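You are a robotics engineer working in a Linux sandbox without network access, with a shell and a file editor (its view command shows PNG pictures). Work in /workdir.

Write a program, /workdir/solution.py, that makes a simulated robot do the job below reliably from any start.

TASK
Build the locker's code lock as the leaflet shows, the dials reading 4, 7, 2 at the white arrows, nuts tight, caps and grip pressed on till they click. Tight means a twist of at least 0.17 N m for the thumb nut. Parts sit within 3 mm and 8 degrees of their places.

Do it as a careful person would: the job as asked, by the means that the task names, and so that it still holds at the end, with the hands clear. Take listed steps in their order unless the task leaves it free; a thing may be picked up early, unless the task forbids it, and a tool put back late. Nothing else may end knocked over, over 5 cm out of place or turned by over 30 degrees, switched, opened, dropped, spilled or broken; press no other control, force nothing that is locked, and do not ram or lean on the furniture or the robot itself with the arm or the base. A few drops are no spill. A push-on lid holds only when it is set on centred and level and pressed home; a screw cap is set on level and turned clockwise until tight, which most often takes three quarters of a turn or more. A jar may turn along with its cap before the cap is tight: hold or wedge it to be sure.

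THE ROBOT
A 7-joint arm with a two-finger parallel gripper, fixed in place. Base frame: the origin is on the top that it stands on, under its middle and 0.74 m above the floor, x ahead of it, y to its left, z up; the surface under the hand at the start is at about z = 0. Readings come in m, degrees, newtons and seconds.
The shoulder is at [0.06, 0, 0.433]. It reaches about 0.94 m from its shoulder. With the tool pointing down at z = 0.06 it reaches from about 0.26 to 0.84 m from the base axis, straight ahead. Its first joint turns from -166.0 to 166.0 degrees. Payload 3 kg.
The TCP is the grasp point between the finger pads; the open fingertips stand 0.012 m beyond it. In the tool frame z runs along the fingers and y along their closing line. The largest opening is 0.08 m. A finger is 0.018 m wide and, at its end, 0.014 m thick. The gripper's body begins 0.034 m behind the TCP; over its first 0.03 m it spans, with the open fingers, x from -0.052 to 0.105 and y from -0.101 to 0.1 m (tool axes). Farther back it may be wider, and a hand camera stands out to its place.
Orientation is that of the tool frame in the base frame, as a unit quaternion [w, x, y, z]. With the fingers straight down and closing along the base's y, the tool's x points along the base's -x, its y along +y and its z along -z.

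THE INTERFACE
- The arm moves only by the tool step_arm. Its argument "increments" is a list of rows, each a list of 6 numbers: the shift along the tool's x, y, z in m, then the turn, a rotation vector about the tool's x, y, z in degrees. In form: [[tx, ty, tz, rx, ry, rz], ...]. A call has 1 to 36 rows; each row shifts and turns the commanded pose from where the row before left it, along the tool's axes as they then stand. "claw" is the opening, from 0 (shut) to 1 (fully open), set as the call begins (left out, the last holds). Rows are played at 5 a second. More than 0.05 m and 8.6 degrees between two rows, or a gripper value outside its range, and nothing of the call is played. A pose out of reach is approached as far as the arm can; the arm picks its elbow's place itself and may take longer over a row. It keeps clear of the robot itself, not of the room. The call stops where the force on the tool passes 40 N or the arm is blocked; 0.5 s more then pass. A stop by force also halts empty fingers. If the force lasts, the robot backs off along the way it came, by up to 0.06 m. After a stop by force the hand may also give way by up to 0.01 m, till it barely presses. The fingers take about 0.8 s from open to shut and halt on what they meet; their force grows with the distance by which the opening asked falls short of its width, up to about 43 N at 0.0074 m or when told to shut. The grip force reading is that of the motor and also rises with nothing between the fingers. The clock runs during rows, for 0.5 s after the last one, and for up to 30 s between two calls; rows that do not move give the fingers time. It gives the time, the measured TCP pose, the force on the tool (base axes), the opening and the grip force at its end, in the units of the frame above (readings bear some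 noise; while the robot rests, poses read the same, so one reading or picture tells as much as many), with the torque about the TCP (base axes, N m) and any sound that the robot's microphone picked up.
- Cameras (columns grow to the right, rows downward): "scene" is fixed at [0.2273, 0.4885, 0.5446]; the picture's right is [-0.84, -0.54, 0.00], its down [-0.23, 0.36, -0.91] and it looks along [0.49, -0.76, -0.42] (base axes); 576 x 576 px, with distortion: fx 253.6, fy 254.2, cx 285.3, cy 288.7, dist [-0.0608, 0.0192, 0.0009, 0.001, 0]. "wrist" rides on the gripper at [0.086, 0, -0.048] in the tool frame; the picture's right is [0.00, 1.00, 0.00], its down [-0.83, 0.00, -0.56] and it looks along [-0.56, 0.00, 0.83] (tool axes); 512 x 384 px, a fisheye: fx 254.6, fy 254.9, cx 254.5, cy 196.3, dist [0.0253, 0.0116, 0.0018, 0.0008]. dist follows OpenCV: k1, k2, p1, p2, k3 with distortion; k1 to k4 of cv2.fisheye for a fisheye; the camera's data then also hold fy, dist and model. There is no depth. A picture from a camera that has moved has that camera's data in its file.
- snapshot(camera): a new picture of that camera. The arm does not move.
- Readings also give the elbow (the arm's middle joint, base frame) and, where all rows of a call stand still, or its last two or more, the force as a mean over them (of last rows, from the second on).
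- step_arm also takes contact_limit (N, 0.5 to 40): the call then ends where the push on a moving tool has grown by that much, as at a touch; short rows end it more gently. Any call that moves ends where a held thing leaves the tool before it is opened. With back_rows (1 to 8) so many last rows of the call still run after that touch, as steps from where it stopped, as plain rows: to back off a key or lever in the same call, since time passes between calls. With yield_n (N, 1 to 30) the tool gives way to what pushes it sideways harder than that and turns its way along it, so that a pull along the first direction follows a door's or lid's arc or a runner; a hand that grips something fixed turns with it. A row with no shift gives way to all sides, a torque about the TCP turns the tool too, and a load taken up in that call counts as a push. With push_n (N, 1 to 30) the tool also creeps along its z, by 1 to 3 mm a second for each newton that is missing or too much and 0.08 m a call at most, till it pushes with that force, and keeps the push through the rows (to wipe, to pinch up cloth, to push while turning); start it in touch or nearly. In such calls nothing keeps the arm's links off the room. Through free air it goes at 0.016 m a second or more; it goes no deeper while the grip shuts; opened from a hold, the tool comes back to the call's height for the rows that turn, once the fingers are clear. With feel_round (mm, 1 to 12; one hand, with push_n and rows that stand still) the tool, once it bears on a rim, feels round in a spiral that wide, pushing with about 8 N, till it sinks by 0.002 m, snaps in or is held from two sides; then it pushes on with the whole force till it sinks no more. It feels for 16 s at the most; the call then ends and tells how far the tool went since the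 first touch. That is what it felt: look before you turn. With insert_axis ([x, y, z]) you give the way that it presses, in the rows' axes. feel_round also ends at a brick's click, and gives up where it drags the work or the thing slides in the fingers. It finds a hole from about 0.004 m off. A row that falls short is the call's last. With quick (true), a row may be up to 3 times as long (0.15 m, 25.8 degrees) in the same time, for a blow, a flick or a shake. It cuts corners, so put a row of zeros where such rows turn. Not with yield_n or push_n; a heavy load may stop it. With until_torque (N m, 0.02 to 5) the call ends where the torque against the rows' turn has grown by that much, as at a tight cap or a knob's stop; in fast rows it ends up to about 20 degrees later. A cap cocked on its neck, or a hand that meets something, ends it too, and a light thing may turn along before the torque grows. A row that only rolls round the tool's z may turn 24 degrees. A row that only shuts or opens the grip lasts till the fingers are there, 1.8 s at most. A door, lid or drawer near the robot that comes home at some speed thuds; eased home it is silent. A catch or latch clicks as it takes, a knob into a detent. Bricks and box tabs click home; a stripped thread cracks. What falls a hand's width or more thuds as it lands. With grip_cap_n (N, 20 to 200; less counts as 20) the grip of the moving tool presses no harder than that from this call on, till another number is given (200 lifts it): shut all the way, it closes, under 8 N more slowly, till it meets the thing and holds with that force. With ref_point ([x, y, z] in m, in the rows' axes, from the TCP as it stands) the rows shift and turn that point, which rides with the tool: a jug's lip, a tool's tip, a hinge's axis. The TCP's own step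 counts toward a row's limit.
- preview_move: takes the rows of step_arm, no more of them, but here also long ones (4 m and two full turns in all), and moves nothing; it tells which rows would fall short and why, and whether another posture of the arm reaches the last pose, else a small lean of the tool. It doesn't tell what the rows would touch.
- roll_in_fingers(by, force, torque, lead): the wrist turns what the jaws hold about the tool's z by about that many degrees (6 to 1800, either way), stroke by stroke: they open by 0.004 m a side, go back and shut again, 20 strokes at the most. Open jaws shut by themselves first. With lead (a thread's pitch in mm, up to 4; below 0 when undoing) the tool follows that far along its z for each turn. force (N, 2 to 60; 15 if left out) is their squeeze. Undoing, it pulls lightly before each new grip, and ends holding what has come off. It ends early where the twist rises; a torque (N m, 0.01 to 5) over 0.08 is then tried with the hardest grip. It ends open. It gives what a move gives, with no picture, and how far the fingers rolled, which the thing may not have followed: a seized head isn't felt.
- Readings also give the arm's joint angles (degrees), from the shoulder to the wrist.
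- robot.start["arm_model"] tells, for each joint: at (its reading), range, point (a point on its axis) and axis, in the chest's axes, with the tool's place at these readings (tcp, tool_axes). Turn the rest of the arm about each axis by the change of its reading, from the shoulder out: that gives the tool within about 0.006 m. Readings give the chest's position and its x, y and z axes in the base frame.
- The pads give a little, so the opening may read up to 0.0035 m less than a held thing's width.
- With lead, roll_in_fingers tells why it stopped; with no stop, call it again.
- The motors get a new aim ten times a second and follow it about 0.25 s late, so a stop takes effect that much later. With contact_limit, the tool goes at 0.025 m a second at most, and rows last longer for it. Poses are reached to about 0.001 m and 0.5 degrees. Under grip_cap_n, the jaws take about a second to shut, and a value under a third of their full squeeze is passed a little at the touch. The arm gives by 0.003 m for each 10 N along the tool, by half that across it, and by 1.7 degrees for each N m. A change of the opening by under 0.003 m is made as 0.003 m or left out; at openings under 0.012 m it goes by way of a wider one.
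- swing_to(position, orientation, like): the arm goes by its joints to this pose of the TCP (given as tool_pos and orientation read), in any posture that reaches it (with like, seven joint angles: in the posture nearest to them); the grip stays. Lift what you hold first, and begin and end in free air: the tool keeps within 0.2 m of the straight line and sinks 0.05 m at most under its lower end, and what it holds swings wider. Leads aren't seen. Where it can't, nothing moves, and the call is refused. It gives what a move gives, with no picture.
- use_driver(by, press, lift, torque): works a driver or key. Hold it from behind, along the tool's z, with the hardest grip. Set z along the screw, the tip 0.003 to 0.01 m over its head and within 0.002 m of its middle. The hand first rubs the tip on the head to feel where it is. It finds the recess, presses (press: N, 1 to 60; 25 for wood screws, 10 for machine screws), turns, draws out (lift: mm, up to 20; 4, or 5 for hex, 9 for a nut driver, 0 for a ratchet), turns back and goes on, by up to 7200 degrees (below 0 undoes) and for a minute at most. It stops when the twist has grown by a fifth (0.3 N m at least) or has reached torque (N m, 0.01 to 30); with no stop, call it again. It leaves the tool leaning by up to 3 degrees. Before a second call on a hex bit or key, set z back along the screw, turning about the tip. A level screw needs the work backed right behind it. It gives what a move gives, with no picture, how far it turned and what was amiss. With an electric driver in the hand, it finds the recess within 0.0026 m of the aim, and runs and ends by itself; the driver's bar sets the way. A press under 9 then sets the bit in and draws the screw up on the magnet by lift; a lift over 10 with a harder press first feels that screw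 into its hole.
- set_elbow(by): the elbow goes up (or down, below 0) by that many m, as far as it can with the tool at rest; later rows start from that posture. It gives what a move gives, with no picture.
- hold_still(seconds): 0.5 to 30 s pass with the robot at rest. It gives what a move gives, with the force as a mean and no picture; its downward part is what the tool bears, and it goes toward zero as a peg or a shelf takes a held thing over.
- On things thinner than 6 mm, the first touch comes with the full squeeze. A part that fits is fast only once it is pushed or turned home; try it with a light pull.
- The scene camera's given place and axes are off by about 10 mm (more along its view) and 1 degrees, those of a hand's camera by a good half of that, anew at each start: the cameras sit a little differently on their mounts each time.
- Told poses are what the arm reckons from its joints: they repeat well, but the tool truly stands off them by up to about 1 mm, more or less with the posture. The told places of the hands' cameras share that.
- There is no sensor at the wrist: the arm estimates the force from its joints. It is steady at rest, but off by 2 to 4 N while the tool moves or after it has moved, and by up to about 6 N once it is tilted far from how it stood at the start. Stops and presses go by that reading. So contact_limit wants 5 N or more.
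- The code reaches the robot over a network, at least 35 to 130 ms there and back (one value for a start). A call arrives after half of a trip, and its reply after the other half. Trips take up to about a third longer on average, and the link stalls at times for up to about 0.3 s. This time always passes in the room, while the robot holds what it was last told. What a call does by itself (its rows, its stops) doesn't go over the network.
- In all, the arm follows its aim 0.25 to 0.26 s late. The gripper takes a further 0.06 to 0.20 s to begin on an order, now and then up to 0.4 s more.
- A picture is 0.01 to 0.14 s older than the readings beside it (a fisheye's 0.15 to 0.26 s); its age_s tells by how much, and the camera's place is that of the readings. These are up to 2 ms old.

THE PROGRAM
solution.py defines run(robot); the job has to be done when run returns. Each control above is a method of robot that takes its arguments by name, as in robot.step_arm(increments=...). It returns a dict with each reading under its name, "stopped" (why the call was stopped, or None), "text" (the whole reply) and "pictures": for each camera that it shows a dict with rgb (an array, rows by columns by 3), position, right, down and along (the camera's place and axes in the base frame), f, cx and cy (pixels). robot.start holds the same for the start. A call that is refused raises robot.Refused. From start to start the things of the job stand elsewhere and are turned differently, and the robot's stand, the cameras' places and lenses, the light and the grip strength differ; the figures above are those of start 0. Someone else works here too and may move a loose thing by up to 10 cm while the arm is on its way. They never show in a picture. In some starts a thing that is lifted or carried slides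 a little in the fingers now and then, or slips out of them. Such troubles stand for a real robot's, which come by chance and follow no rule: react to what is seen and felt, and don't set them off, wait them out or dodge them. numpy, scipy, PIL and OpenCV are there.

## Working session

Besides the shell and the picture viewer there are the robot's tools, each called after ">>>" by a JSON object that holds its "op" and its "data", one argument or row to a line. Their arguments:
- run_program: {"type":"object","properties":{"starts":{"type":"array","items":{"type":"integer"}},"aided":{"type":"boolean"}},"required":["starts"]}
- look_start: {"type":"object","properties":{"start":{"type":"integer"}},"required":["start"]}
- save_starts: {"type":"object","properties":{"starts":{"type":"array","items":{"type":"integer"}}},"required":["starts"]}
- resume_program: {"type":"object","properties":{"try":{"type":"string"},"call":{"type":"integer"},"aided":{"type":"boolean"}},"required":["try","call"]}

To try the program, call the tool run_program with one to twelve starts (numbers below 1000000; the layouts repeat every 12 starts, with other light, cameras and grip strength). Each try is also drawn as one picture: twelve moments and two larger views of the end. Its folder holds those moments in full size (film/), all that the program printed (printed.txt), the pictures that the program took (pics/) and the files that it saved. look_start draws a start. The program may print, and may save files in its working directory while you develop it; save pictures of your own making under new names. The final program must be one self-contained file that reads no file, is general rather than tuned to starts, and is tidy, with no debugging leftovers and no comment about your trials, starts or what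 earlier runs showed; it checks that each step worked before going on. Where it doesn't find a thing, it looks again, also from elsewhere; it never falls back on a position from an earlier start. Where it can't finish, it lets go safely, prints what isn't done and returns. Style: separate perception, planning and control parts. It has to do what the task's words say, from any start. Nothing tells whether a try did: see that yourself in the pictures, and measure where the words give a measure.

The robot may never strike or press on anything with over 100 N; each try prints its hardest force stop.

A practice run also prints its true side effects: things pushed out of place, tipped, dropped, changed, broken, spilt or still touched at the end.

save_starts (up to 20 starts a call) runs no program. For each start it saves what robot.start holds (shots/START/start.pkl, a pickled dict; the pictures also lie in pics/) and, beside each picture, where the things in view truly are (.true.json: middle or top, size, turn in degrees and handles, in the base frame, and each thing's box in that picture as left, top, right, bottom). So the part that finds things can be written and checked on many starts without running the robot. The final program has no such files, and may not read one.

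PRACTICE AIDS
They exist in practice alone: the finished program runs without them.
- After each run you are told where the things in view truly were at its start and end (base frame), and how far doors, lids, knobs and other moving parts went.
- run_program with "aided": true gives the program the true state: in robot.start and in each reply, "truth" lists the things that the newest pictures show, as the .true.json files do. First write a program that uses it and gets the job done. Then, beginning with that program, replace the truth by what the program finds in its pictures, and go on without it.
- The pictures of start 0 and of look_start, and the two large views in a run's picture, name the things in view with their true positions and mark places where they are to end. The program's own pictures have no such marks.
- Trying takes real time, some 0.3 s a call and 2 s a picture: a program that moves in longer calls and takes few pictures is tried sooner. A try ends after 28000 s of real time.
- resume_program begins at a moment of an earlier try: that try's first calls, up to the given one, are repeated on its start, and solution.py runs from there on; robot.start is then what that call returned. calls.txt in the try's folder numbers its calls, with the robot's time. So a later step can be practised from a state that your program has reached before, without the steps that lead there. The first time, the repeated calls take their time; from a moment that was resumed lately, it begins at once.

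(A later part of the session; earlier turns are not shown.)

```bash
cd /workdir && cat src/a_geometry.py src/b_models.py
```

```text
"""Builds the locker's code lock as its leaflet shows.

Lengths are in mm and angles in degrees; a pose is a 4 x 4 matrix. The door's frame has its
origin under the door's middle, on the work board, x along the row of dials and -y towards
the bolt's tongue. A part's frame has its origin in the middle of its underside.
"""
import contextlib
import functools
import itertools

import cv2
import numpy as np
from scipy.spatial.transform import Rotation

CODE = (4, 7, 2)


class Setback(Exception):
    """Something did not go as planned."""


class DoorMoved(Setback):
    """The door is not where it was last seen."""


# ============================================================================ geometry

inverse = np.linalg.inv
length = np.linalg.norm


def shift(x=0.0, y=0.0, z=0.0):
    pose = np.eye(4)
    pose[:3, 3] = x, y, z
    return pose


def turn(x=0.0, y=0.0, z=0.0):
    pose = np.eye(4)
    pose[:3, :3] = cv2.Rodrigues(np.radians([x, y, z]).astype(float))[0]
    return pose


def twist(values):
    """The pose for a shift followed by a rotation vector."""
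    return shift(*values[:3]) @ turn(*values[3:])


def untwist(pose):
    return np.r_[pose[:3, 3], Rotation.from_matrix(pose[:3, :3]).as_rotvec(degrees=True)]


def carry(pose, points):
    return np.asarray(points, float) @ pose[:3, :3].T + pose[:3, 3]


def wrap(angle, period=360.0):
    return (angle + period / 2) % period - period / 2


def yaw_of(pose):
    return np.degrees(np.arctan2(pose[1, 0], pose[0, 0]))


def tilt_of(pose):
    return np.degrees(np.arccos(np.clip(pose[2, 2], -1, 1)))


def levelled(pose):
    return shift(*pose[:3, 3]) @ turn(z=yaw_of(pose))


def at_height(pose, height):
    return shift(z=height - pose[2, 3]) @ pose


def circle(radius, z=0.0, count=24, start=0.0, end=360.0):
    angles = np.radians(start + (end - start) * (np.arange(count) + 0.5) / count)
    return np.c_[radius * np.cos(angles), radius * np.sin(angles), np.full(count, z)]


def grid(x0, x1, y0, y1, step, z=0.0):
    return np.array([(x, y, z) for x in np.arange(x0, x1 + 1e-6, step) for y in np.arange(y0, y1 + 1e-6, step)])


def rectangle(x0, x1, y0, y1):
    return [(x0, y0), (x1, y0), (x1, y1), (x0, y1), (x0, y0)]


class Shape:
    """A rigid thing: the edges that show in pictures, and the solids that hide and hit."""

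    def __init__(self, spacing=1.2):
        self.spacing = spacing
        self.points = np.zeros((0, 3))
        self.tangents = np.zeros((0, 3))
        self.faces = np.zeros((0, 2, 3))
        self.sharp = np.zeros(0, bool)
        self.blocks = []
        self.barrels = []

    def _add(self, points, tangents, one_face, other_face, sharp):
        faces = np.stack([np.broadcast_to(face, points.shape) for face in (one_face, other_face)], 1)
        self.points = np.vstack([self.points, points])
        self.tangents = np.vstack([self.tangents, np.broadcast_to(tangents, points.shape)])
        self.faces = np.vstack([self.faces, faces])
        self.sharp = np.r_[self.sharp, [sharp] * len(points)]

    def _between(self, start, end):
        start, end = np.array(start, float), np.array(end, float)
        span = length(end - start)
        count = max(1, round(span / self.spacing))
        margin = min(0.8 / span, 0.3)
        along = margin + (1 - 2 * margin) * (np.arange(count)[:, None] + 0.5) / count
        return start + (end - start) * along, (end - start) / span

    def line(self, corners, face):
        """Edges in a face whose outward normal is given."""
        for start, end in zip(corners[:-1], corners[1:]):
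            self._add(*self._between(start, end), face, face, True)
        return self

    def outline(self, corners, z, bottom=None, sharp=True):
        """The edges of a level face, anticlockwise, and the foot of the walls under it."""
        for start, end in zip(corners[:-1], corners[1:]):
            points, tangent = self._between((*start, z), (*end, z))
            wall = (tangent[1], -tangent[0], 0)
            self._add(points, tangent, wall, (0, 0, 1), sharp)
            if bottom is not None:
                self._add(points + (0, 0, bottom - z), tangent, wall, (0, 0, -1), False)
        return self

    def ring(self, radius, z, at=(0, 0), slopes=((0, 1), (0, 1)), sharp=True, arc=(0, 360)):
        """A circular edge; slopes are the normals (outward, upward) of its two faces."""
        count = max(12, round(np.radians(arc[1] - arc[0]) * radius / self.spacing))
        outward = circle(1, 0, count, *arc)
        faces = [outward * out + (0, 0, up) for out, up in slopes]
        self._add(outward * radius + (*at, z), np.cross((0, 0, 1), outward), *faces, sharp)
        return self

    def barrel(self, radius, bottom, top, chamfer=0.0, at=(0, 0), arc=(0, 360)):
        """An upright cylinder with a chamfered top."""
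        self.barrels.append((*at, radius, bottom, top - chamfer))
        self.ring(radius, bottom, at, ((1, 0), (0, -1)), False, arc)
        if chamfer:
            self.ring(radius, top - chamfer, at, ((1, 0), (1, 1)), False, arc)
            return self.ring(radius - chamfer, top, at, ((1, 1), (0, 1)), False, arc)
        return self.ring(radius, top, at, ((1, 0), (0, 1)), True, arc)

    def disc(self, radius, bottom, top, face_radius):
        """An upright cylinder whose upper face stands out clearly from its side."""
        self.barrels.append((0, 0, radius, bottom, top - 0.5))
        return self.ring(radius, bottom, slopes=((1, 0), (0, -1)), sharp=False).ring(face_radius, top)

    def block(self, x0, x1, y0, y1, z0, z1):
        self.blocks.append((np.array([x0, y0, z0], float), np.array([x1, y1, z1], float)))
        return self

    def edges(self, eye):
        """Points and directions of the edges that show from the eye."""
        facing = np.einsum('nfk,nk->nf', self.faces, eye - self.points) > 0
        shown = np.where(self.sharp, facing.any(1), facing[:, 0] != facing[:, 1])
        points, tangents = [self.points[shown]], [self.tangents[shown]]
        for x, y, radius, bottom, top in self.barrels:
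            distance = np.hypot(eye[0] - x, eye[1] - y)
            if distance < 2 * radius:
                continue
            for side in (-1, 1):
                angle = np.arctan2(eye[1] - y, eye[0] - x) + side * np.arccos(radius / distance)
                foot = x + radius * np.cos(angle), y + radius * np.sin(angle)
                line, tangent = self._between((*foot, bottom), (*foot, top))
                points.append(line)
                tangents.append(np.broadcast_to(tangent, line.shape))
        points, tangents = np.vstack(points), np.vstack(tangents)
        seen = ~self.hides(eye, points, -0.3)
        return points[seen], tangents[seen]

    def hides(self, eye, points, grow):
        """Which points lie behind the solids, grown by a margin, as seen from the eye."""
        rays = eye - points
        rays = np.where(np.abs(rays) < 1e-9, 1e-9, rays)
        hidden = np.zeros(len(points), bool)
        for low, high in self.blocks:
            one, other = (low - grow - points) / rays, (high + grow - points) / rays
            enter, leave = np.minimum(one, other).max(1), np.maximum(one, other).min(1)
            hidden |= np.maximum(enter, 0) < np.minimum(leave, 1)
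        for x, y, radius, bottom, top in self.barrels:
            offsets = points[:, :2] - (x, y)
            a = (rays[:, :2] ** 2).sum(1)
            b = (offsets * rays[:, :2]).sum(1)
            root = np.sqrt(np.maximum(b * b - a * ((offsets ** 2).sum(1) - (radius + grow) ** 2), 0))
            one, other = (bottom - grow - points[:, 2]) / rays[:, 2], (top + grow - points[:, 2]) / rays[:, 2]
            enter = np.maximum((-b - root) / a, np.minimum(one, other))
            leave = np.minimum((-b + root) / a, np.maximum(one, other))
            hidden |= np.maximum(enter, 0) < np.minimum(leave, 1)
        return hidden

    def distance(self, points):
        """How far each point lies outside the solids (below zero: inside)."""
        nearest = np.full(len(points), np.inf)
        beyond = [np.maximum(low - points, points - high) for low, high in self.blocks]
        for x, y, radius, bottom, top in self.barrels:
            beyond.append(np.c_[np.hypot(points[:, 0] - x, points[:, 1] - y) - radius,
                                np.maximum(bottom - points[:, 2], points[:, 2] - top)])
        for gaps in beyond:
            nearest = np.minimum(nearest, length(np.maximum(gaps, 0), axis=1) + np.minimum(gaps.max(1), 0))
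        return nearest

    def tops(self, spacing):
        """Points along the upper edges of the solids, and more thinly over their upper faces."""
        def steps(low, high, step):
            return np.linspace(low, high, 1 + int(np.ceil((high - low) / step)))

        points = [circle(radius * share, top, max(8, int(6 * radius * share / spacing))) + (x, y, 0)
                  for x, y, radius, _, top in self.barrels for share in (1.0, 0.5)]
        for (x0, y0, _), (x1, y1, top) in self.blocks:
            for xs, ys in ((steps(x0, x1, spacing), (y0, y1)), ((x0, x1), steps(y0, y1, spacing)),
                           (steps(x0, x1, 3 * spacing), steps(y0, y1, 3 * spacing))):
                points.append(list(itertools.product(xs, ys, [top])))
        return np.vstack(points)

    def corners(self):
        return np.array([corner for low, high in self.blocks for corner in itertools.product(*zip(low, high))])


# ============================================================================ the things

CASE_FLOOR, CASE_TOP, COVER_TOP, STUD_TOP, HUB_TOP, PIN_TOP = 17.0, 29.5, 37.5, 49.0, 50.0, 60.0
PINS = [(-50.0, 2.0), (0.0, 2.0), (50.0, 2.0)]
STUDS = [(-96.0, -7.0), (96.0, -7.0)]
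POST = (25.0, 8.7)
POST_TOP, POST_SHOULDER = 33.0, 22.5
BOARD, BOARD_TOP = (-420.0, 420.0, -135.0, 195.0), 12.0
FINGER_TIP, FINGER_HALF_WIDTH, FULL_OPENING = 12.0, 9.0, 80.0


def door_shape():
    shape = Shape(3.0).block(-129, 129, -74, 74, 0, 13.5)
    shape.outline(rectangle(-129.8, 129.8, -74.7, 74.7), 12.6, bottom=0, sharp=False)
    shape.outline(rectangle(-45, 45, 41, 59), 14.3)
    shape.outline([(-13, -37), (-13, -34), (-84, -34), (-84, 20), (84, 20), (84, -34), (13, -34),
                   (13, -37), (108, -37), (108, 23), (-108, 23), (-108, -37), (-13, -37)], CASE_TOP)
    shape.line([(x, y, CASE_FLOOR) for x, y in rectangle(-84, 84, -34, 20)[1:]], (0, 0, 1))
    shape.block(-108, 108, -37, 23, 13.5, CASE_FLOOR)
    for wall in ((-108, -13, -37, -34), (13, 108, -37, -34), (-108, 108, 20, 23),
                 (-108, -84, -37, 23), (84, 108, -37, 23)):
        shape.block(*wall, CASE_FLOOR, CASE_TOP)
    for pin in PINS:
        shape.barrel(3, CASE_FLOOR, PIN_TOP, 1, pin)
    for stud in STUDS:
        shape.barrel(3, CASE_TOP, STUD_TOP, 1, stud)
    return shape


def bolt_shape():
    shape = Shape(1.6).block(-66, 66, 3.7, 13.7, 0, 9).block(-12, 12, -24, 3.7, 0, 9)
    shape.outline([(-12, 3.7), (-12, -24), (12, -24), (12, 3.7), (66, 3.7), (66, 13.7), (-66, 13.7),
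                   (-66, 3.7), (-12, 3.7)], 9, bottom=0)
    for x, _ in PINS:
        shape.block(x - 3, x + 3, 13.7, 23.6, 0, 7)
        shape.outline([(x + 3, 14.5), (x + 3, 23.6), (x - 3, 23.6), (x - 3, 14.5)], 7)
    return shape.barrel(5, 9, POST_SHOULDER, 0, POST).barrel(3.5, POST_SHOULDER, POST_TOP, 1, POST)


def wheel_shape():
    shape = Shape().barrel(17, 0, 7, arc=(-75, 255)).barrel(7, 7, 33, 0.8).ring(3.25, 33)
    shape.outline([(-4.1, -16.5), (-4.1, -10), (4.1, -10), (4.1, -16.5)], 7)
    return shape.block(-1.2, 1.2, -9.1, 9.1, 7, 31)


def cover_shape():
    shape = Shape(2.2).block(-108, 108, -29, 29, 0, 8)
    shape.outline(rectangle(-108, 108, -29, 29), 8, bottom=0).outline(rectangle(19, 31, -26, -11), 8)
    for x, _ in PINS:
        shape.ring(10, 8, (x, 10))
        shape.outline([(x - 4.8, -23.2), (x + 4.8, -23.2), (x, -11.8), (x - 4.8, -23.2)], 8)
    for x, _ in STUDS:
        shape.ring(3.4, 8, (x, 1))
    return shape


def dial_shape():
    shape = Shape().disc(21, 0.4, 11.8, 20.8)
    for digit in range(10):
        slot = carry(turn(z=36 * digit), [(x, y, 11.8) for x, y in ((-1.6, -7.3), (-1.6, -9.9), (1.6, -9.9), (1.6, -7.3))])
        shape.line(slot, (0, 0, 1))
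    return shape


def batten_shape(places, height):
    shape = Shape()
    for x in places:
        shape.block(x - 6.5, x + 6.5, -35, 37, 0, height)
    return shape


def finger_shape(opening):
    """The fingers in the tool's frame, with the edges of the pads that face the camera."""
    shape = Shape()
    for side in (-1, 1):
        inner, back, outer = (side * (opening / 2 + depth) for depth in (0.0, 9.3, 14.3))
        shape.line([(9, inner, 9.4), (9, outer, 9.4), (9, outer, -6)], (1, 0, 0))
        shape.line([(9, back, 8), (9, back, -6)], (1, 0, 0))
        for near, far, top, bottom in ((0, 14, -8.5, 9.1), (9, 20, -16, -8), (12, 26, -36, -16)):
            shape.block(-9, 8.8, *sorted((side * (opening / 2 + near), side * (opening / 2 + far))), top, bottom)
    return shape


def hand_shape(opening):
    """The room that the hand takes up, in the tool's frame."""
    shape = Shape()
    for side in (-1, 1):
        for near, far, top, bottom in ((0, 14.5, -6, FINGER_TIP), (3, 21, -14, -6), (8, 29, -34, -14)):
            shape.block(-FINGER_HALF_WIDTH, FINGER_HALF_WIDTH,
                        *sorted((side * (opening / 2 + near), side * (opening / 2 + far))), top, bottom)
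    shape.block(-20, 20, -95, 95, -42, -34).block(-24, 24, -101, 101, -60, -42).block(-32, 32, -103, 103, -100, -60)
    shape.block(-53, -30, -20, 20, -88, -45).block(72, 112, -15, 15, -85, -38).block(30, 80, -8, 8, -112, -65)
    return shape.barrel(55, -260, -100)


class Kind:
    """One kind of thing.

    It is found by its level face at the height face, lying at one of the heights rests, when
    the share least of its edges shows and its lightness, redness and blueness lie within tints.
    The jaws close across width, on one of the places grasp_at, with their tips at the height
    tips and the hand at one of the headings and leans. A part without headings is round.
    """

    def __init__(self, name, shape, face, least=0.5, tints=(), rests=(0.0,),
                 width=0.0, tips=0.0, grasp_at=((0, 0),), headings=(), leans=(0,), proud=0.0):
        self.name, self.shape, self.face, self.least, self.tints, self.rests = name, shape, face, least, tints, rests
        self.width, self.tips, self.grasp_at, self.headings, self.leans = width, tips, grasp_at, headings, leans
        self.proud, self.round = proud, not headings
        self.lowest_tips = min(tips, 2.5) if self.round else tips
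        self.tops = shape.tops(4.0)
        self.foot = self.tops * (1, 1, 0)
        self.height = self.tops[:, 2].max()
        self.radius = length(self.tops[:, :2], axis=1).max()
        self.long = self.radius > 50
        cells = grid(-self.radius, self.radius, -self.radius, self.radius, 6.0 if self.long else 2.0, face)
        self.swatch = cells[shape.distance(cells - (0, 0, face - 3.5)) < -2]


DOOR = Kind('door', door_shape(), 13.5)
COVER = Kind('cover', cover_shape(), 8, 0.7, ((0, 1.1), (0.7, 1.15), (0.85, 1.5)), (8.0, 0.0),
             58, 0.8, ((0, 0), (-20, 0), (20, 0)), (0, 180), (0, 8, 16))
BOLT = Kind('bolt', bolt_shape(), 9, 0.58, ((0.3, 2.4), (0.5, 1.15), (0.9, 1.8)), (6.0, 0.0),
            10, 13.7, (POST,), range(0, 360, 15), (0, 8, 16))
DIAL = Kind('dial', dial_shape(), 11.8, 0.55, ((0.7, 2.0), (0.86, 1.06), (1.0, 1.3)), (0.0,),
            42, 1.5, ((0, 0),), range(0, 360, 6))
WHEEL = Kind('wheel', wheel_shape(), 7, 0.52, ((0.25, 1.5), (0.85, 1.6), (0.0, 0.92)), (0.0,),
             14, 16, ((0, 0),), (75, 90, 105, 255, 270, 285))
NUT = Kind('thumb nut', Shape().disc(12, 1, 13, 11.2).ring(3.15, 13), 13, 0.52,
           ((0.4, 2.4), (0.5, 1.15), (0.9, 1.8)), (0.0,), 24, 1.5, proud=7.2)
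CAP = Kind('cap', Shape().barrel(10.05, 1.2, 12.8, 1.3), 12.8, 0.7, ((0, 0.85), (0.88, 1.12), (0.98, 1.3)), (0.0,), 20, 2.0, proud=2.0)
GRIP = Kind('grip', Shape().barrel(7.8, 1.2, 17.0, 1.3), 17.0, 0.66, ((0.3, 1.3), (1.15, 9.0), (0.92, 1.4)), (0.0,), 16, 9.7, proud=2.0)
KINDS = (COVER, BOLT, WHEEL, DIAL, NUT, CAP, GRIP)
BATTENS = {BOLT: Kind('battens', batten_shape((-55, 0, 55), 6), 6), COVER: Kind('battens', batten_shape((-75, 75), 8), 8)}


class Part:
    """A thing of a kind and its pose in the base frame."""

    def __init__(self, kind, pose):
        self.kind, self.pose = kind, pose

    @property
    def place(self):
        return self.pose[:3, 3]

    def overlaps(self, other):
        """Whether the two things take up the same ground."""
        for one, two in ((self, other), (other, self)):
            points = carry(inverse(one.pose) @ two.pose, two.kind.swatch) * (1, 1, 0) + (0, 0, 3)
            if (one.kind.shape.distance(points) < -1).mean() > 0.1:
                return True
        return False


class Step:
    """A step of the leaflet: a part of a kind goes to its seat on the door, entering at a height."""

    def __init__(self, name, kind, seat, entry):
        self.name, self.kind, self.seat = name, kind, seat
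        self.rise = entry - seat[2, 3]

    def fulfilled(self, error):
        """Whether a part that is shifted and turned from its seat by so much sits in its place."""
        return length(error[:2]) < 2.8 and error[2] < (1.5 if self.kind is not GRIP else 2.5) and abs(error[5]) < 6

    def askew(self, error):
        """Whether a part with that error is seated, but should be set straighter for the steps to come."""
        if length(error[:3]) > 3.5 or abs(error[5]) > 15:
            return False
        if self.kind is BOLT:
            return error[1] + 0.9 * abs(error[5]) > 2.2
        return self.kind in (WHEEL, DIAL) and abs(error[5]) > 3.5


BOLT_SEAT = shift(0, -35, CASE_FLOOR)
SIDES = ('left', 'middle', 'right')
STEPS = [
    Step('the bolt', BOLT, BOLT_SEAT, CASE_TOP),
    *(Step(f'the {side} wheel', WHEEL, shift(*pin, CASE_FLOOR), PIN_TOP) for side, pin in zip(SIDES, PINS)),
    Step('the cover', COVER, shift(0, -8, CASE_TOP), HUB_TOP),
    *(Step(f'the {side} nut', NUT, shift(*stud, COVER_TOP), STUD_TOP) for side, stud in zip(SIDES[::2], STUDS)),
    *(Step(f'the {side} dial', DIAL, shift(*pin, COVER_TOP) @ turn(z=-36 * digit), HUB_TOP)
      for side, pin, digit in zip(SIDES, PINS, CODE)),
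    *(Step(f'the {side} cap', CAP, shift(*pin, HUB_TOP + 0.5), PIN_TOP) for side, pin in zip(SIDES, PINS)),
    Step('the grip', GRIP, BOLT_SEAT @ shift(*POST, POST_SHOULDER + 0.5), CASE_FLOOR + POST_TOP),
]
```

```bash
cd /workdir && cat src/c_perception.py
```

```text
# ============================================================================ perception

class Picture:
    """A picture, its lens, and the pose of its camera in the base frame."""

    def __init__(self, data, opening=None):
        self.data = data
        self.opening = opening
        self.told = shift(*(1000 * np.array(data['position'])))
        self.told[:3, :3] = Rotation.from_matrix(np.c_[data['right'], data['down'], data['along']]).as_matrix()
        self.pose = self.told
        self.tool = None
        self.image = cv2.GaussianBlur(np.float32(data['rgb']), (0, 0), 0.7)
        steps = length(self.image[:, 1:] - self.image[:, :-1], axis=2)
        self.grain = max(float(np.median(steps)), 1.0)

    def project(self, points):
        """Pixels of points that are given in the camera's frame."""
        data, k = self.data, self.data['dist']
        x, y, z = np.moveaxis(points, -1, 0)
        if data['model'] == 'fisheye':
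            across = np.maximum(np.hypot(x, y), 1e-9)
            angle = np.arctan2(across, z)
            scale = angle * np.polyval([*k[::-1], 1], angle ** 2) / across
            u, v = x * scale, y * scale
        else:
            x, y = x / np.maximum(z, 1e-3), y / np.maximum(z, 1e-3)
            r2 = np.minimum(x * x + y * y, 9)
            scale = np.polyval([k[4], k[1], k[0], 1], r2)
            u = x * scale + 2 * k[2] * x * y + k[3] * (r2 + 2 * x * x)
            v = y * scale + 2 * k[3] * x * y + k[2] * (r2 + 2 * y * y)
        return np.stack([data['f'] * u + data['cx'], data['fy'] * v + data['cy']], -1)

    def pixels(self, points):
        """Pixels of points that are given in the base frame."""
        return self.project(carry(inverse(self.pose), points))

    def covers(self, pixels):
        rows, columns = self.image.shape[:2]
        u, v = np.moveaxis(pixels, -1, 0)
        inside = (u > 3) & (u < columns - 4) & (v > 3) & (v < rows - 4)
        if self.data['model'] == 'fisheye':
            inside &= (np.hypot(u - columns / 2, v - rows / 2) < 0.54 * columns) & (v < 0.93 * rows)
        return inside

    def sample(self, pixels):
        pixels = np.clip(pixels, -9, 9999).astype(np.float32)
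        return cv2.remap(self.image, pixels[..., 0], pixels[..., 1], cv2.INTER_CUBIC, borderMode=cv2.BORDER_REPLICATE)

    def shows(self, points):
        """Which points of the base frame lie in the picture, clear of the fingers."""
        shown = self.covers(self.pixels(points))
        if self.tool is not None:
            in_tool = inverse(self.tool)
            shown &= ~finger_shape(self.opening).hides(carry(in_tool, self.eye), carry(in_tool, points), 1.5)
        return shown

    def colours(self, points):
        """The colours at those points of the base frame that show."""
        points = points[self.shows(points)]
        return self.sample(self.pixels(points)[None])[0] if len(points) else np.zeros((0, 3))

    def plan(self, frame, box, step):
        """The picture laid onto a box in the frame's x, y plane, and where that is valid."""
        x, y = np.meshgrid(np.arange(box[0], box[1], step), np.arange(box[2], box[3], step))
        points = carry(frame, np.stack([x, y, np.zeros_like(x)], -1))
        return self.sample(self.pixels(points)), self.shows(points.reshape(-1, 3)).reshape(x.shape)

    def edge_near(self, pixels, normals, window):
        """How far along its normal the likeliest edge lies from each pixel, and how clear it is."""
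        offsets = np.arange(-window - 0.75, window + 0.76, 0.25)
        probes = pixels[:, None] + offsets[None, :, None] * normals[:, None]
        sideways = np.c_[-normals[:, 1], normals[:, 0]][:, None]
        profile = sum(self.sample(probes + side * sideways) for side in (-1, 0, 1)) / 3
        slope = length(profile[:, 4:] - profile[:, :-4], axis=2)
        offsets = offsets[3:-3]
        before, middle, after = slope[:, :-2], slope[:, 1:-1], slope[:, 2:]
        merit = np.where((middle >= before) & (middle > after), np.sqrt(middle), 0) * np.exp(-(offsets / window) ** 2)
        best = np.arange(len(pixels)), merit.argmax(1)
        bend = np.minimum(before[best] - 2 * middle[best] + after[best], -1e-6)
        offset = offsets[best[1]] + 0.25 * np.clip(0.5 * (before[best] - after[best]) / bend, -1, 1)
        clarity = np.clip((middle[best] / self.grain - 1.2) / 3, 0, 1)
        return offset, np.where(merit[best] > 0, clarity, 0)

    @property
    def eye(self):
        return self.pose[:3, 3]


class Sighting:
    """A shape in a picture; placing gives its pose in the camera's frame for the unknowns."""

    def __init__(self, picture, shape, placing, screens=()):
        self.picture, self.shape, self.placing = picture, shape, placing
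        self.screens = [(other, inverse(pose) @ picture.pose) for other, pose in screens]

    def match(self, unknowns, window):
        """Pairs the shape's visible edge points with the edges in the picture."""
        pose = self.placing(unknowns)
        points, tangents = self.shape.edges(inverse(pose)[:3, 3])
        in_camera = carry(pose, points)
        pixels = self.picture.project(in_camera)
        along = self.picture.project(carry(pose, points + 0.1 * tangents)) - pixels
        seen = self.picture.covers(pixels) & (length(along, axis=1) > 0.01)
        for other, camera in self.screens:
            seen &= ~other.hides(camera[:3, 3], carry(camera, in_camera), 0.6)
        self.points = points[seen]
        self.normals = np.c_[-along[seen, 1], along[seen, 0]] / length(along[seen], axis=1)[:, None]
        offsets, self.clarity = np.zeros((2, 0))
        if seen.any():
            offsets, self.clarity = self.picture.edge_near(pixels[seen], self.normals, window)
        self.found = pixels[seen] + offsets[:, None] * self.normals

    def misses(self, unknowns):
        pixels = self.picture.project(carry(self.placing(unknowns), self.points))
        return ((pixels - self.found) * self.normals).sum(1)

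    def quality(self, unknowns):
        """The share of the visible edges that the picture bears out."""
        self.match(unknowns, 2.0)
        return float((self.clarity * np.exp(-self.misses(unknowns) ** 2 / 1.2)).sum() / max(len(self.points), 25))


def align(sightings, spreads, windows):
    """The unknowns, expected near zero within their spreads, that lay the shapes on their edges."""
    spreads = np.array(spreads, float)
    unknowns = np.zeros(len(spreads))
    for window in windows:
        for sighting in sightings:
            sighting.match(unknowns, window)

        def misses(values):
            return np.concatenate([sighting.misses(values) for sighting in sightings])

        now = misses(unknowns)
        slopes = np.stack([(misses(unknowns + nudge) - now) * 1e3 for nudge in np.eye(len(spreads)) * 1e-3], 1)
        trust = np.concatenate([sighting.clarity for sighting in sightings])
        step = np.zeros(len(spreads))
        for _ in range(8):
            weights = trust / (1 + ((now + slopes @ step) / max(0.45, window / 4)) ** 2)
            step = np.linalg.solve(slopes.T @ (slopes * weights[:, None]) + np.diag(spreads ** -2),
                                   -slopes.T @ (weights * now) - unknowns / spreads ** 2)
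        unknowns = unknowns + step
    return unknowns


def finger_screen(picture):
    return [(finger_shape(picture.opening), picture.tool)]


def refine(picture, shape, pose, spreads, windows=(4, 3, 2, 1.5, 1.5), screens=(), pivot=None):
    """Fits a shape's pose to a wrist picture; spreads go with the axes of the pivot's frame."""
    pivot = pose if pivot is None else pivot
    seen_pivot, in_pivot = inverse(picture.pose) @ pivot, inverse(pivot) @ pose
    sighting = Sighting(picture, shape, lambda values: seen_pivot @ twist(values) @ in_pivot,
                        finger_screen(picture) + list(screens))
    unknowns = align([sighting], spreads, windows)
    return pivot @ twist(unknowns) @ in_pivot, sighting.quality(unknowns)


def edge_quality(picture, shape, pose, screens=()):
    seen = inverse(picture.pose) @ pose
    return Sighting(picture, shape, lambda _: seen, finger_screen(picture) + list(screens)).quality(None)


def correlate(image, kernel):
    return cv2.filter2D(image, -1, np.float32(kernel), borderType=cv2.BORDER_CONSTANT)


def peaks(scores, count, spacing, least):
    """Rows and columns of the highest scores that stand apart."""
    scores = scores.copy()
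    for _ in range(count):
        row, column = np.unravel_index(scores.argmax(), scores.shape)
        if scores[row, column] < least:
            return
        yield row, column
        cv2.circle(scores, (int(column), int(row)), int(spacing), -1.0, -1)


def search_outline(picture, points, tangents, frame, box, step, yaws, count):
    """Poses in the frame's plane at which a flat outline matches the picture's edges."""
    reach = int(length(points[:, :2], axis=1).max() / step) + 2
    image, valid = picture.plan(frame, np.array(box) + reach * step * np.array([-1, 1, -1, 1]), step)
    image = cv2.GaussianBlur(image, (0, 0), 0.7)
    dx, dy = (cv2.Sobel(image, -1, *order, scale=1 / 8) for order in ((1, 0), (0, 1)))
    norm = valid / ((dx * dx + dy * dy).sum(2) + (2.0 * picture.grain) ** 2)
    fields = np.float32((dx * dx - dy * dy).sum(2) * norm), np.float32(2 * (dx * dy).sum(2) * norm)
    scores = []
    for yaw in yaws:
        cells = tuple(np.rint(carry(turn(z=yaw), points)[:, 1::-1] / step).astype(int).T + reach)
        doubled = 2 * (np.arctan2(tangents[:, 1], tangents[:, 0]) + np.radians(yaw + 90))
        score = 0
        for field, weights in zip(fields, (np.cos(doubled), np.sin(doubled))):
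            kernel = np.zeros((2 * reach + 1,) * 2)
            np.add.at(kernel, cells, weights / len(points))
            score = score + correlate(field, kernel)[reach:-reach, reach:-reach]
        scores.append(score)
    scores = np.array(scores)
    return [frame @ shift(box[0] + column * step, box[2] + row * step) @ turn(z=yaws[scores[:, row, column].argmax()])
            for row, column in peaks(scores.max(0), count, 10 / step, 0.15)]


def unhidden(picture, points, screens):
    """Which points show in the picture, clear of the fingers and the screens."""
    shown = picture.shows(points)
    for shape, pose in screens:
        shown &= ~shape.hides(carry(inverse(pose), picture.eye), carry(inverse(pose), points), 0.5)
    return shown


def bare_board(picture, board, screens):
    """Points of the work board that show in the picture."""
    points = carry(board, grid(BOARD[0] + 8, BOARD[1], BOARD[2] + 8, BOARD[3], 15))
    return points[unhidden(picture, points, screens)]


def in_view(picture, part, screens):
    """Whether the part shows nearly whole, and from near and high enough to be judged."""
    sight = picture.eye - part.place
    shown = unhidden(picture, carry(part.pose, part.kind.swatch), screens).mean()
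    return length(sight) < 380 and sight[2] > 0.66 * length(sight) and shown > 0.85


def coloured_right(picture, part, ground):
    """Whether the part's face has its kind's colour, set against the board's points nearby."""
    apart = length(ground - part.place, axis=1)
    nearby = ground[np.argsort(np.where(apart > min(part.kind.radius, 40) + 8, apart, np.inf))[:80]]
    face, board = picture.colours(carry(part.pose, part.kind.swatch)), picture.colours(nearby)
    if min(len(face), len(board)) < 10:
        return False
    red, green, blue = (np.median(face, 0) + 1) / (np.median(board, 0) + 1)
    tint = (red + green + blue) / 3, red / green, blue / green
    return all(low <= value <= high for value, (low, high) in zip(tint, part.kind.tints))


def shows_bore(picture, part):
    """Whether the middle of the part's face is much darker than the rest."""
    bore, face = (picture.sample(picture.pixels(carry(part.pose, circle(radius, part.kind.face)))[None])
                  for radius in (1.2, 7.5))
    return bore.mean() < 0.6 * np.median(face)


def looks_right(picture, part, ground):
    return coloured_right(picture, part, ground) and (part.kind is not NUT or shows_bore(picture, part))


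def fit_part(picture, part, screens, spreads=(3, 3, 0.05, 0.01, 0.01)):
    """A part's pose fitted to the picture and the fit's quality; a doubtful fit is begun again nearby."""
    spreads = (*spreads, 3 if part.kind.long else 0.001)
    scale = picture.data['f'] / length(picture.eye - part.place)
    windows = (1.5 + 2.5 * scale, 1.5 + 1.5 * scale, 1.5 + 0.7 * scale, 1.5, 1.5)
    pose, quality = refine(picture, part.kind.shape, part.pose, spreads, windows, screens)
    if 0.36 < quality < part.kind.least + 0.12:
        fits = [refine(picture, part.kind.shape, shift(*offset) @ pose, spreads, windows[2:], screens)
                for offset in circle(2.2, 0, 5)]
        return max((pose, quality), *fits, key=lambda fit: fit[1])
    return pose, quality


def fit_standing(picture, part, screens, board):
    """A part's pose and the fit's quality in a slanted picture, which tells its height; a long part may lie on battens or not."""
    poses = [part.pose] + [at_height(part.pose, board[2, 3] + rest) for rest in part.kind.rests if part.kind.long]
    return max((fit_part(picture, Part(part.kind, pose), screens, (0.25, 0.25, 2, 0.01, 0.01)) for pose in poses),
               key=lambda fit: fit[1])


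def fit_bolt(picture, bolt, screens):
    """The pose of the bolt in the open case; where that is unclear, the pose given."""
    pose, quality = refine(picture, BOLT.shape, bolt, (1, 1, 0.05, 0.01, 0.01, 1), screens=screens)
    return pose if quality > BOLT.least else bolt


def fit_post(picture, bolt, screens):
    """The pose of the bolt under the cover, by the top of its post; where that is unclear, the pose given."""
    post = Shape(0.6).barrel(3.5, POST_SHOULDER, POST_TOP, 1, POST)
    pose, quality = max((refine(picture, post, bolt @ shift(y=slide), (1, 1.5, 0.01, 0.001, 0.001, 0.001), screens=screens)
                         for slide in (-2, 0, 2)), key=lambda fit: fit[1])
    return pose if quality > 0.45 and length(pose[:3, 3] - bolt[:3, 3]) < 4 else bolt


def fit_held(picture, kind, held):
    """A part's pose in the tool's frame and the fit's quality. It may have sunk between the pads or, seldom, swung."""
    pads = picture.tool @ shift(z=6)
    gripped = inverse(pads) @ picture.tool @ held

    def best(depths, swings):
        spreads = (0.12, 0.15, 2 if any(depths) else 0.15, 0.1, 3 if any(swings) else 0.2, 0.001 if kind.round else 1)
        return max((refine(picture, kind.shape, pads @ shift(z=depth) @ turn(y=swing) @ gripped, spreads, pivot=pads)
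                    for depth in depths for swing in swings), key=lambda fit: fit[1])

    pose, quality = best([0], [0])
    for swings, enough in (([0], 0.9), ([0, -10, 10], kind.least)):
        if quality < enough:
            pose, quality = max((pose, quality), best(range(0, 16, 3), swings), key=lambda fit: fit[1] + 0.08 * (fit[0] is pose))
    return inverse(picture.tool) @ pose, quality


def guess_long(picture, kind, level, box):
    """Poses on a level at which the outline of a long part's face matches the picture."""
    edges = (abs(kind.shape.points[:, 2] - kind.face) < 1) & (abs(kind.shape.tangents[:, 2]) < 0.1)
    faces = search_outline(picture, kind.shape.points[edges], kind.shape.tangents[edges],
                           level @ shift(z=kind.face), box, 3.0, range(0, 360, 4), 4)
    return [face @ shift(z=-kind.face) for face in faces]


def guess_small(picture, kind, level, box):
    """Poses on a level at which a small part matches the picture, sought tile by tile as it looks there."""
    plane = level @ shift(z=kind.face)
    tile = 0.3 * carry(inverse(plane), picture.eye)[2]
    poses = []
    for middle in grid(box[0] + tile / 2, box[1] + tile / 2, box[2] + tile / 2, box[3] + tile / 2, tile):
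        eye = carry(inverse(plane), picture.eye) - middle
        if length(eye[:2]) < 1.3 * eye[2] and picture.shows(carry(plane, middle + circle(tile / 2, 0, 4))).any():
            points, tangents = kind.shape.edges(eye + (0, 0, kind.face))
            starts, ends = (eye + (ray - eye) * (eye[2] / (eye[2] - ray[:, 2:]))
                            for ray in (points - (0, 0, kind.face), points + 0.1 * tangents - (0, 0, kind.face)))
            poses += search_outline(picture, starts, ends - starts, plane @ shift(*middle),
                                    tile * np.array([-0.5, 0.5, -0.5, 0.5]), 1.2, (0,), 3)
    return [pose @ shift(z=-kind.face) for pose in poses]


def spot_parts(picture, board, box, screens, known=(), kinds=KINDS, levels=None):
    """The parts that stand upright in a box of the board's frame, on their rests or on the levels given."""
    ground, found = bare_board(picture, board, screens), []

    def likely(part):
        x, y, _ = carry(inverse(board), part.place)
        return (box[0] < x < box[1] and box[2] < y < box[3] and in_view(picture, part, screens)
                and not any(map(part.overlaps, found)))

    for group in ((COVER, BOLT, WHEEL, DIAL), (NUT, CAP, GRIP)):
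        guesses = [Part(kind, pose) for kind in group if kind in kinds for rest in levels or kind.rests
                   for pose in (guess_long if kind.long else guess_small)(picture, kind, board @ shift(z=rest), box)]
        guesses = [part for part in guesses if likely(part) and coloured_right(picture, part, ground)]
        fits = [(part, *fit_part(picture, Part(DIAL, read_dial(picture, part)[0]) if part.kind is DIAL else part, screens))
                for part in (*known, *guesses) if part.kind in group]
        for guess, pose, quality in sorted(fits, key=lambda fit: -fit[2] - 0.05 * (fit[0] in known)):
            part = Part(guess.kind, pose)
            if quality > part.kind.least and (likely(part) or guess in known and not any(map(part.overlaps, found))):
                if guess in known and quality > 0.8 or looks_right(picture, part, ground):
                    found.append(part)
    return found


def spot_door(picture, box):
    """The likeliest pose of the door in a box of the base frame, by its teal plate, with a score."""
    step, reach = 4.0, 44
    image, valid = picture.plan(shift(z=28), box, step)
    red, green, blue = np.moveaxis(image, -1, 0)
    teal = np.float32(np.clip(((green + blue) / 2 - red) / (image.mean(2) + 10) * 4 - 0.4, 0, 1) * valid)
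    x, y = np.meshgrid(*[np.arange(-reach, reach + 1) * step] * 2)
    best = (-1.0, None)
    for yaw in range(0, 360, 5):
        u, v, _ = np.moveaxis(carry(turn(z=-yaw), np.stack([x, y, 0 * x], -1)), -1, 0)
        plate, around = (abs(u) < 130) & (abs(v) < 75), (abs(u) < 150) & (abs(v) < 95)
        grey = ((abs(u) < 108) & (abs(v + 7) < 30)) | ((abs(u) < 45) & (abs(v - 50) < 9))
        areas = plate & ~grey, grey, around & ~plate
        scores = correlate(teal, sum(weight * area / area.sum() for weight, area in zip((1, -0.4, -0.8), areas)))
        row, column = np.unravel_index(scores.argmax(), scores.shape)
        if scores[row, column] > best[0]:
            best = scores[row, column], shift(box[0] + column * step, box[2] + row * step, BOARD_TOP) @ turn(z=yaw)
    return best[1], float(best[0])


def calibrate(pictures, door, mount):
    """The door's pose and the camera's pose in the tool's frame, from views of door and fingers.

    The door is held at the height given until the fingers have been found.
    """
    def mount_at(values):
        return mount @ twist(values[:6])

    def door_at(values):
        return door @ twist([*values[6:9], 0, 0, values[9]])

    for windows, with_fingers, height_spread in (((14, 11, 9, 7, 5, 4, 3), False, 0.01), ((9, 7, 6, 5, 4, 3), True, 0.05),
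                                                 ((3, 2, 1.5, 1.5), True, 5)):
        doors, fingers = [], []
        for picture in pictures:
            picture.pose = picture.tool @ mount
            doors.append(Sighting(picture, DOOR.shape,
                                  lambda values, tool=picture.tool: inverse(tool @ mount_at(values)) @ door_at(values),
                                  finger_screen(picture)))
            fingers.append(Sighting(picture, finger_shape(picture.opening), lambda values: inverse(mount_at(values))))
        unknowns = align(doors + fingers * with_fingers, [5, 5, 5, 1, 1, 1, 10, 10, height_spread, 3], windows)
        quality = min(np.median([sighting.quality(unknowns) for sighting in group]) for group in (doors, fingers))
        door, mount = door_at(unknowns), mount_at(unknowns)
    return door, mount, quality


@functools.cache
def dial_face(step):
    """A drawing of the dial's digits, ink as one, as seen from above with y along the rows."""
    size = int(44 / step)
    face = np.zeros((size, size), np.float32)
    for digit in range(10):
        glyph = np.zeros((90, 80), np.uint8)
        cv2.putText(glyph, str(digit), (10, 75), cv2.FONT_HERSHEY_SIMPLEX, 2.6, 255, 9)
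        left, top, width, height = cv2.boundingRect(glyph)
        scale = 7.7 / height
        to_dial = turn(z=36 * digit) @ shift(y=-15.6) @ np.diag([scale * 0.92, -scale, 1, 1])
        to_face = shift(22 / step, 22 / step) @ np.diag([1 / step, 1 / step, 1, 1]) @ to_dial
        warp = (to_face @ shift(-left - width / 2, -top - height / 2))[:2, [0, 1, 3]]
        face += cv2.warpAffine(cv2.GaussianBlur(np.float32(glyph) / 255, (0, 0), 4), warp, (size, size))
    return face


def best_turn(seen, shown, model):
    """The turn that lays rings of a model on the rings seen, and by how much it beats any other."""
    seen = (seen - ((seen * shown).sum(1) / np.maximum(shown.sum(1), 1))[:, None]) * shown
    model = model - model.mean(1, keepdims=True)
    scores = np.fft.irfft(np.fft.rfft(seen) * np.conj(np.fft.rfft(model))).sum(0)
    scores /= length(seen) * length(model) * np.sqrt(shown.mean()) + 1e-6
    best = int(scores.argmax())
    return best, scores[best] - scores[abs(wrap(np.arange(360) - best)) > 25].max()


def face_rings(picture, part, radii, screens=()):
    """Rings of points on a part's face, a degree apart, their colours, and which of them show."""
    rings = np.stack([circle(radius, part.kind.face, 360) for radius in radii])
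    points = carry(part.pose, rings)
    shown = unhidden(picture, points.reshape(-1, 3), screens).reshape(rings.shape[:2])
    return rings, picture.sample(picture.pixels(points)), shown


def read_dial(picture, part):
    """The dial's pose turned to match its digits, and by how much that beats any other reading."""
    step = 0.25
    rings, colours, shown = face_rings(picture, part, np.arange(11.5, 20, 0.5))
    cells = np.float32((rings + 22) / step)
    model = cv2.remap(dial_face(step), cells[..., 0], cells[..., 1], cv2.INTER_LINEAR)
    light = colours.mean(2)
    nearby = cv2.blur(np.tile(light * shown, 3), (45, 99)) / (cv2.blur(np.tile(1.0 * shown, 3), (45, 99)) + 1e-6)
    yaw, margin = best_turn(1 - light / np.maximum(nearby[:, 360:720], 1), shown, model)
    return part.pose @ turn(z=yaw), margin


def find_notch(picture, part):
    """The wheel's pose turned to match its notch, and by how much that beats any other turn."""
    hub = Shape().barrel(8, 8, WHEEL.height), part.pose
    rings, colours, shown = face_rings(picture, part, np.arange(11.5, 15.6, 0.5), [hub])
    yellow = np.log(np.maximum(colours[..., :2].mean(2) - colours[..., 2], 0) + 0.15 * colours.mean())
    metal = 1.0 * ((abs(rings[..., 0]) > 4.1) | (rings[..., 1] > 0))
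    seen, model = (np.roll(ring, -3, 1) - np.roll(ring, 3, 1) for ring in (yellow, metal))
    yaw, margin = best_turn(seen, shown, model)
    return part.pose @ turn(z=yaw), margin


def orient(picture, part, screens):
    """The pose of a wheel or dial that is seen from above, with its turn, or None if that isn't sure."""
    read, least = (read_dial, 0.06) if part.kind is DIAL else (find_notch, 0.15)
    rough, _ = read(picture, part)
    pose, margin = read(picture, Part(part.kind, fit_part(picture, Part(part.kind, rough), screens)[0]))
    return pose if margin > least else None


def locate_door(picture, box, screens=()):
    """The door's pose in a wrist picture, sought in a box of the base frame, or None."""
    rough, _ = spot_door(picture, box)
    fits = [refine(picture, DOOR.shape, rough @ turn(z=yaw), (15, 15, 3, 0.5, 0.5, 4), (9, 7, 5, 4, 3, 2, 1.5),
                   [(shape, rough @ turn(z=yaw) @ seat) for shape, seat in screens]) for yaw in (0, 180)]
    pose, quality = max(fits, key=lambda fit: fit[1])
    return shift(*pose[:2, 3], BOARD_TOP) @ turn(z=yaw_of(pose)) if quality > 0.6 else None


class Eyes:
    """Takes pictures, and puts right what the robot tells of its hand camera's place."""

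    def __init__(self, robot):
        self.robot = robot
        self.mounts = []
        self.correction = np.eye(4)

    def overview(self):
        return Picture(self.robot.snapshot(camera='scene')['pictures']['scene'])

    def look(self, tool, opening):
        picture = Picture(self.robot.snapshot(camera='wrist')['pictures']['wrist'], opening)
        self.mounts.append(inverse(tool) @ picture.told)
        picture.tool = picture.told @ inverse(np.mean(self.mounts, 0))
        picture.pose = picture.told @ self.correction
        return picture

    def calibrate(self, pictures, door):
        """Finds the camera's true place from views of the door. Returns the door's pose, or None."""
        told = np.mean(self.mounts, 0)
        for picture in pictures:
            picture.tool = picture.told @ inverse(told)
        for lift in (0, 5, -5, 10, -10):
            pose, mount, quality = calibrate(pictures, shift(z=lift) @ door, told)
            if quality > 0.68:
                self.correction = inverse(told) @ mount
                return pose
        return None
```

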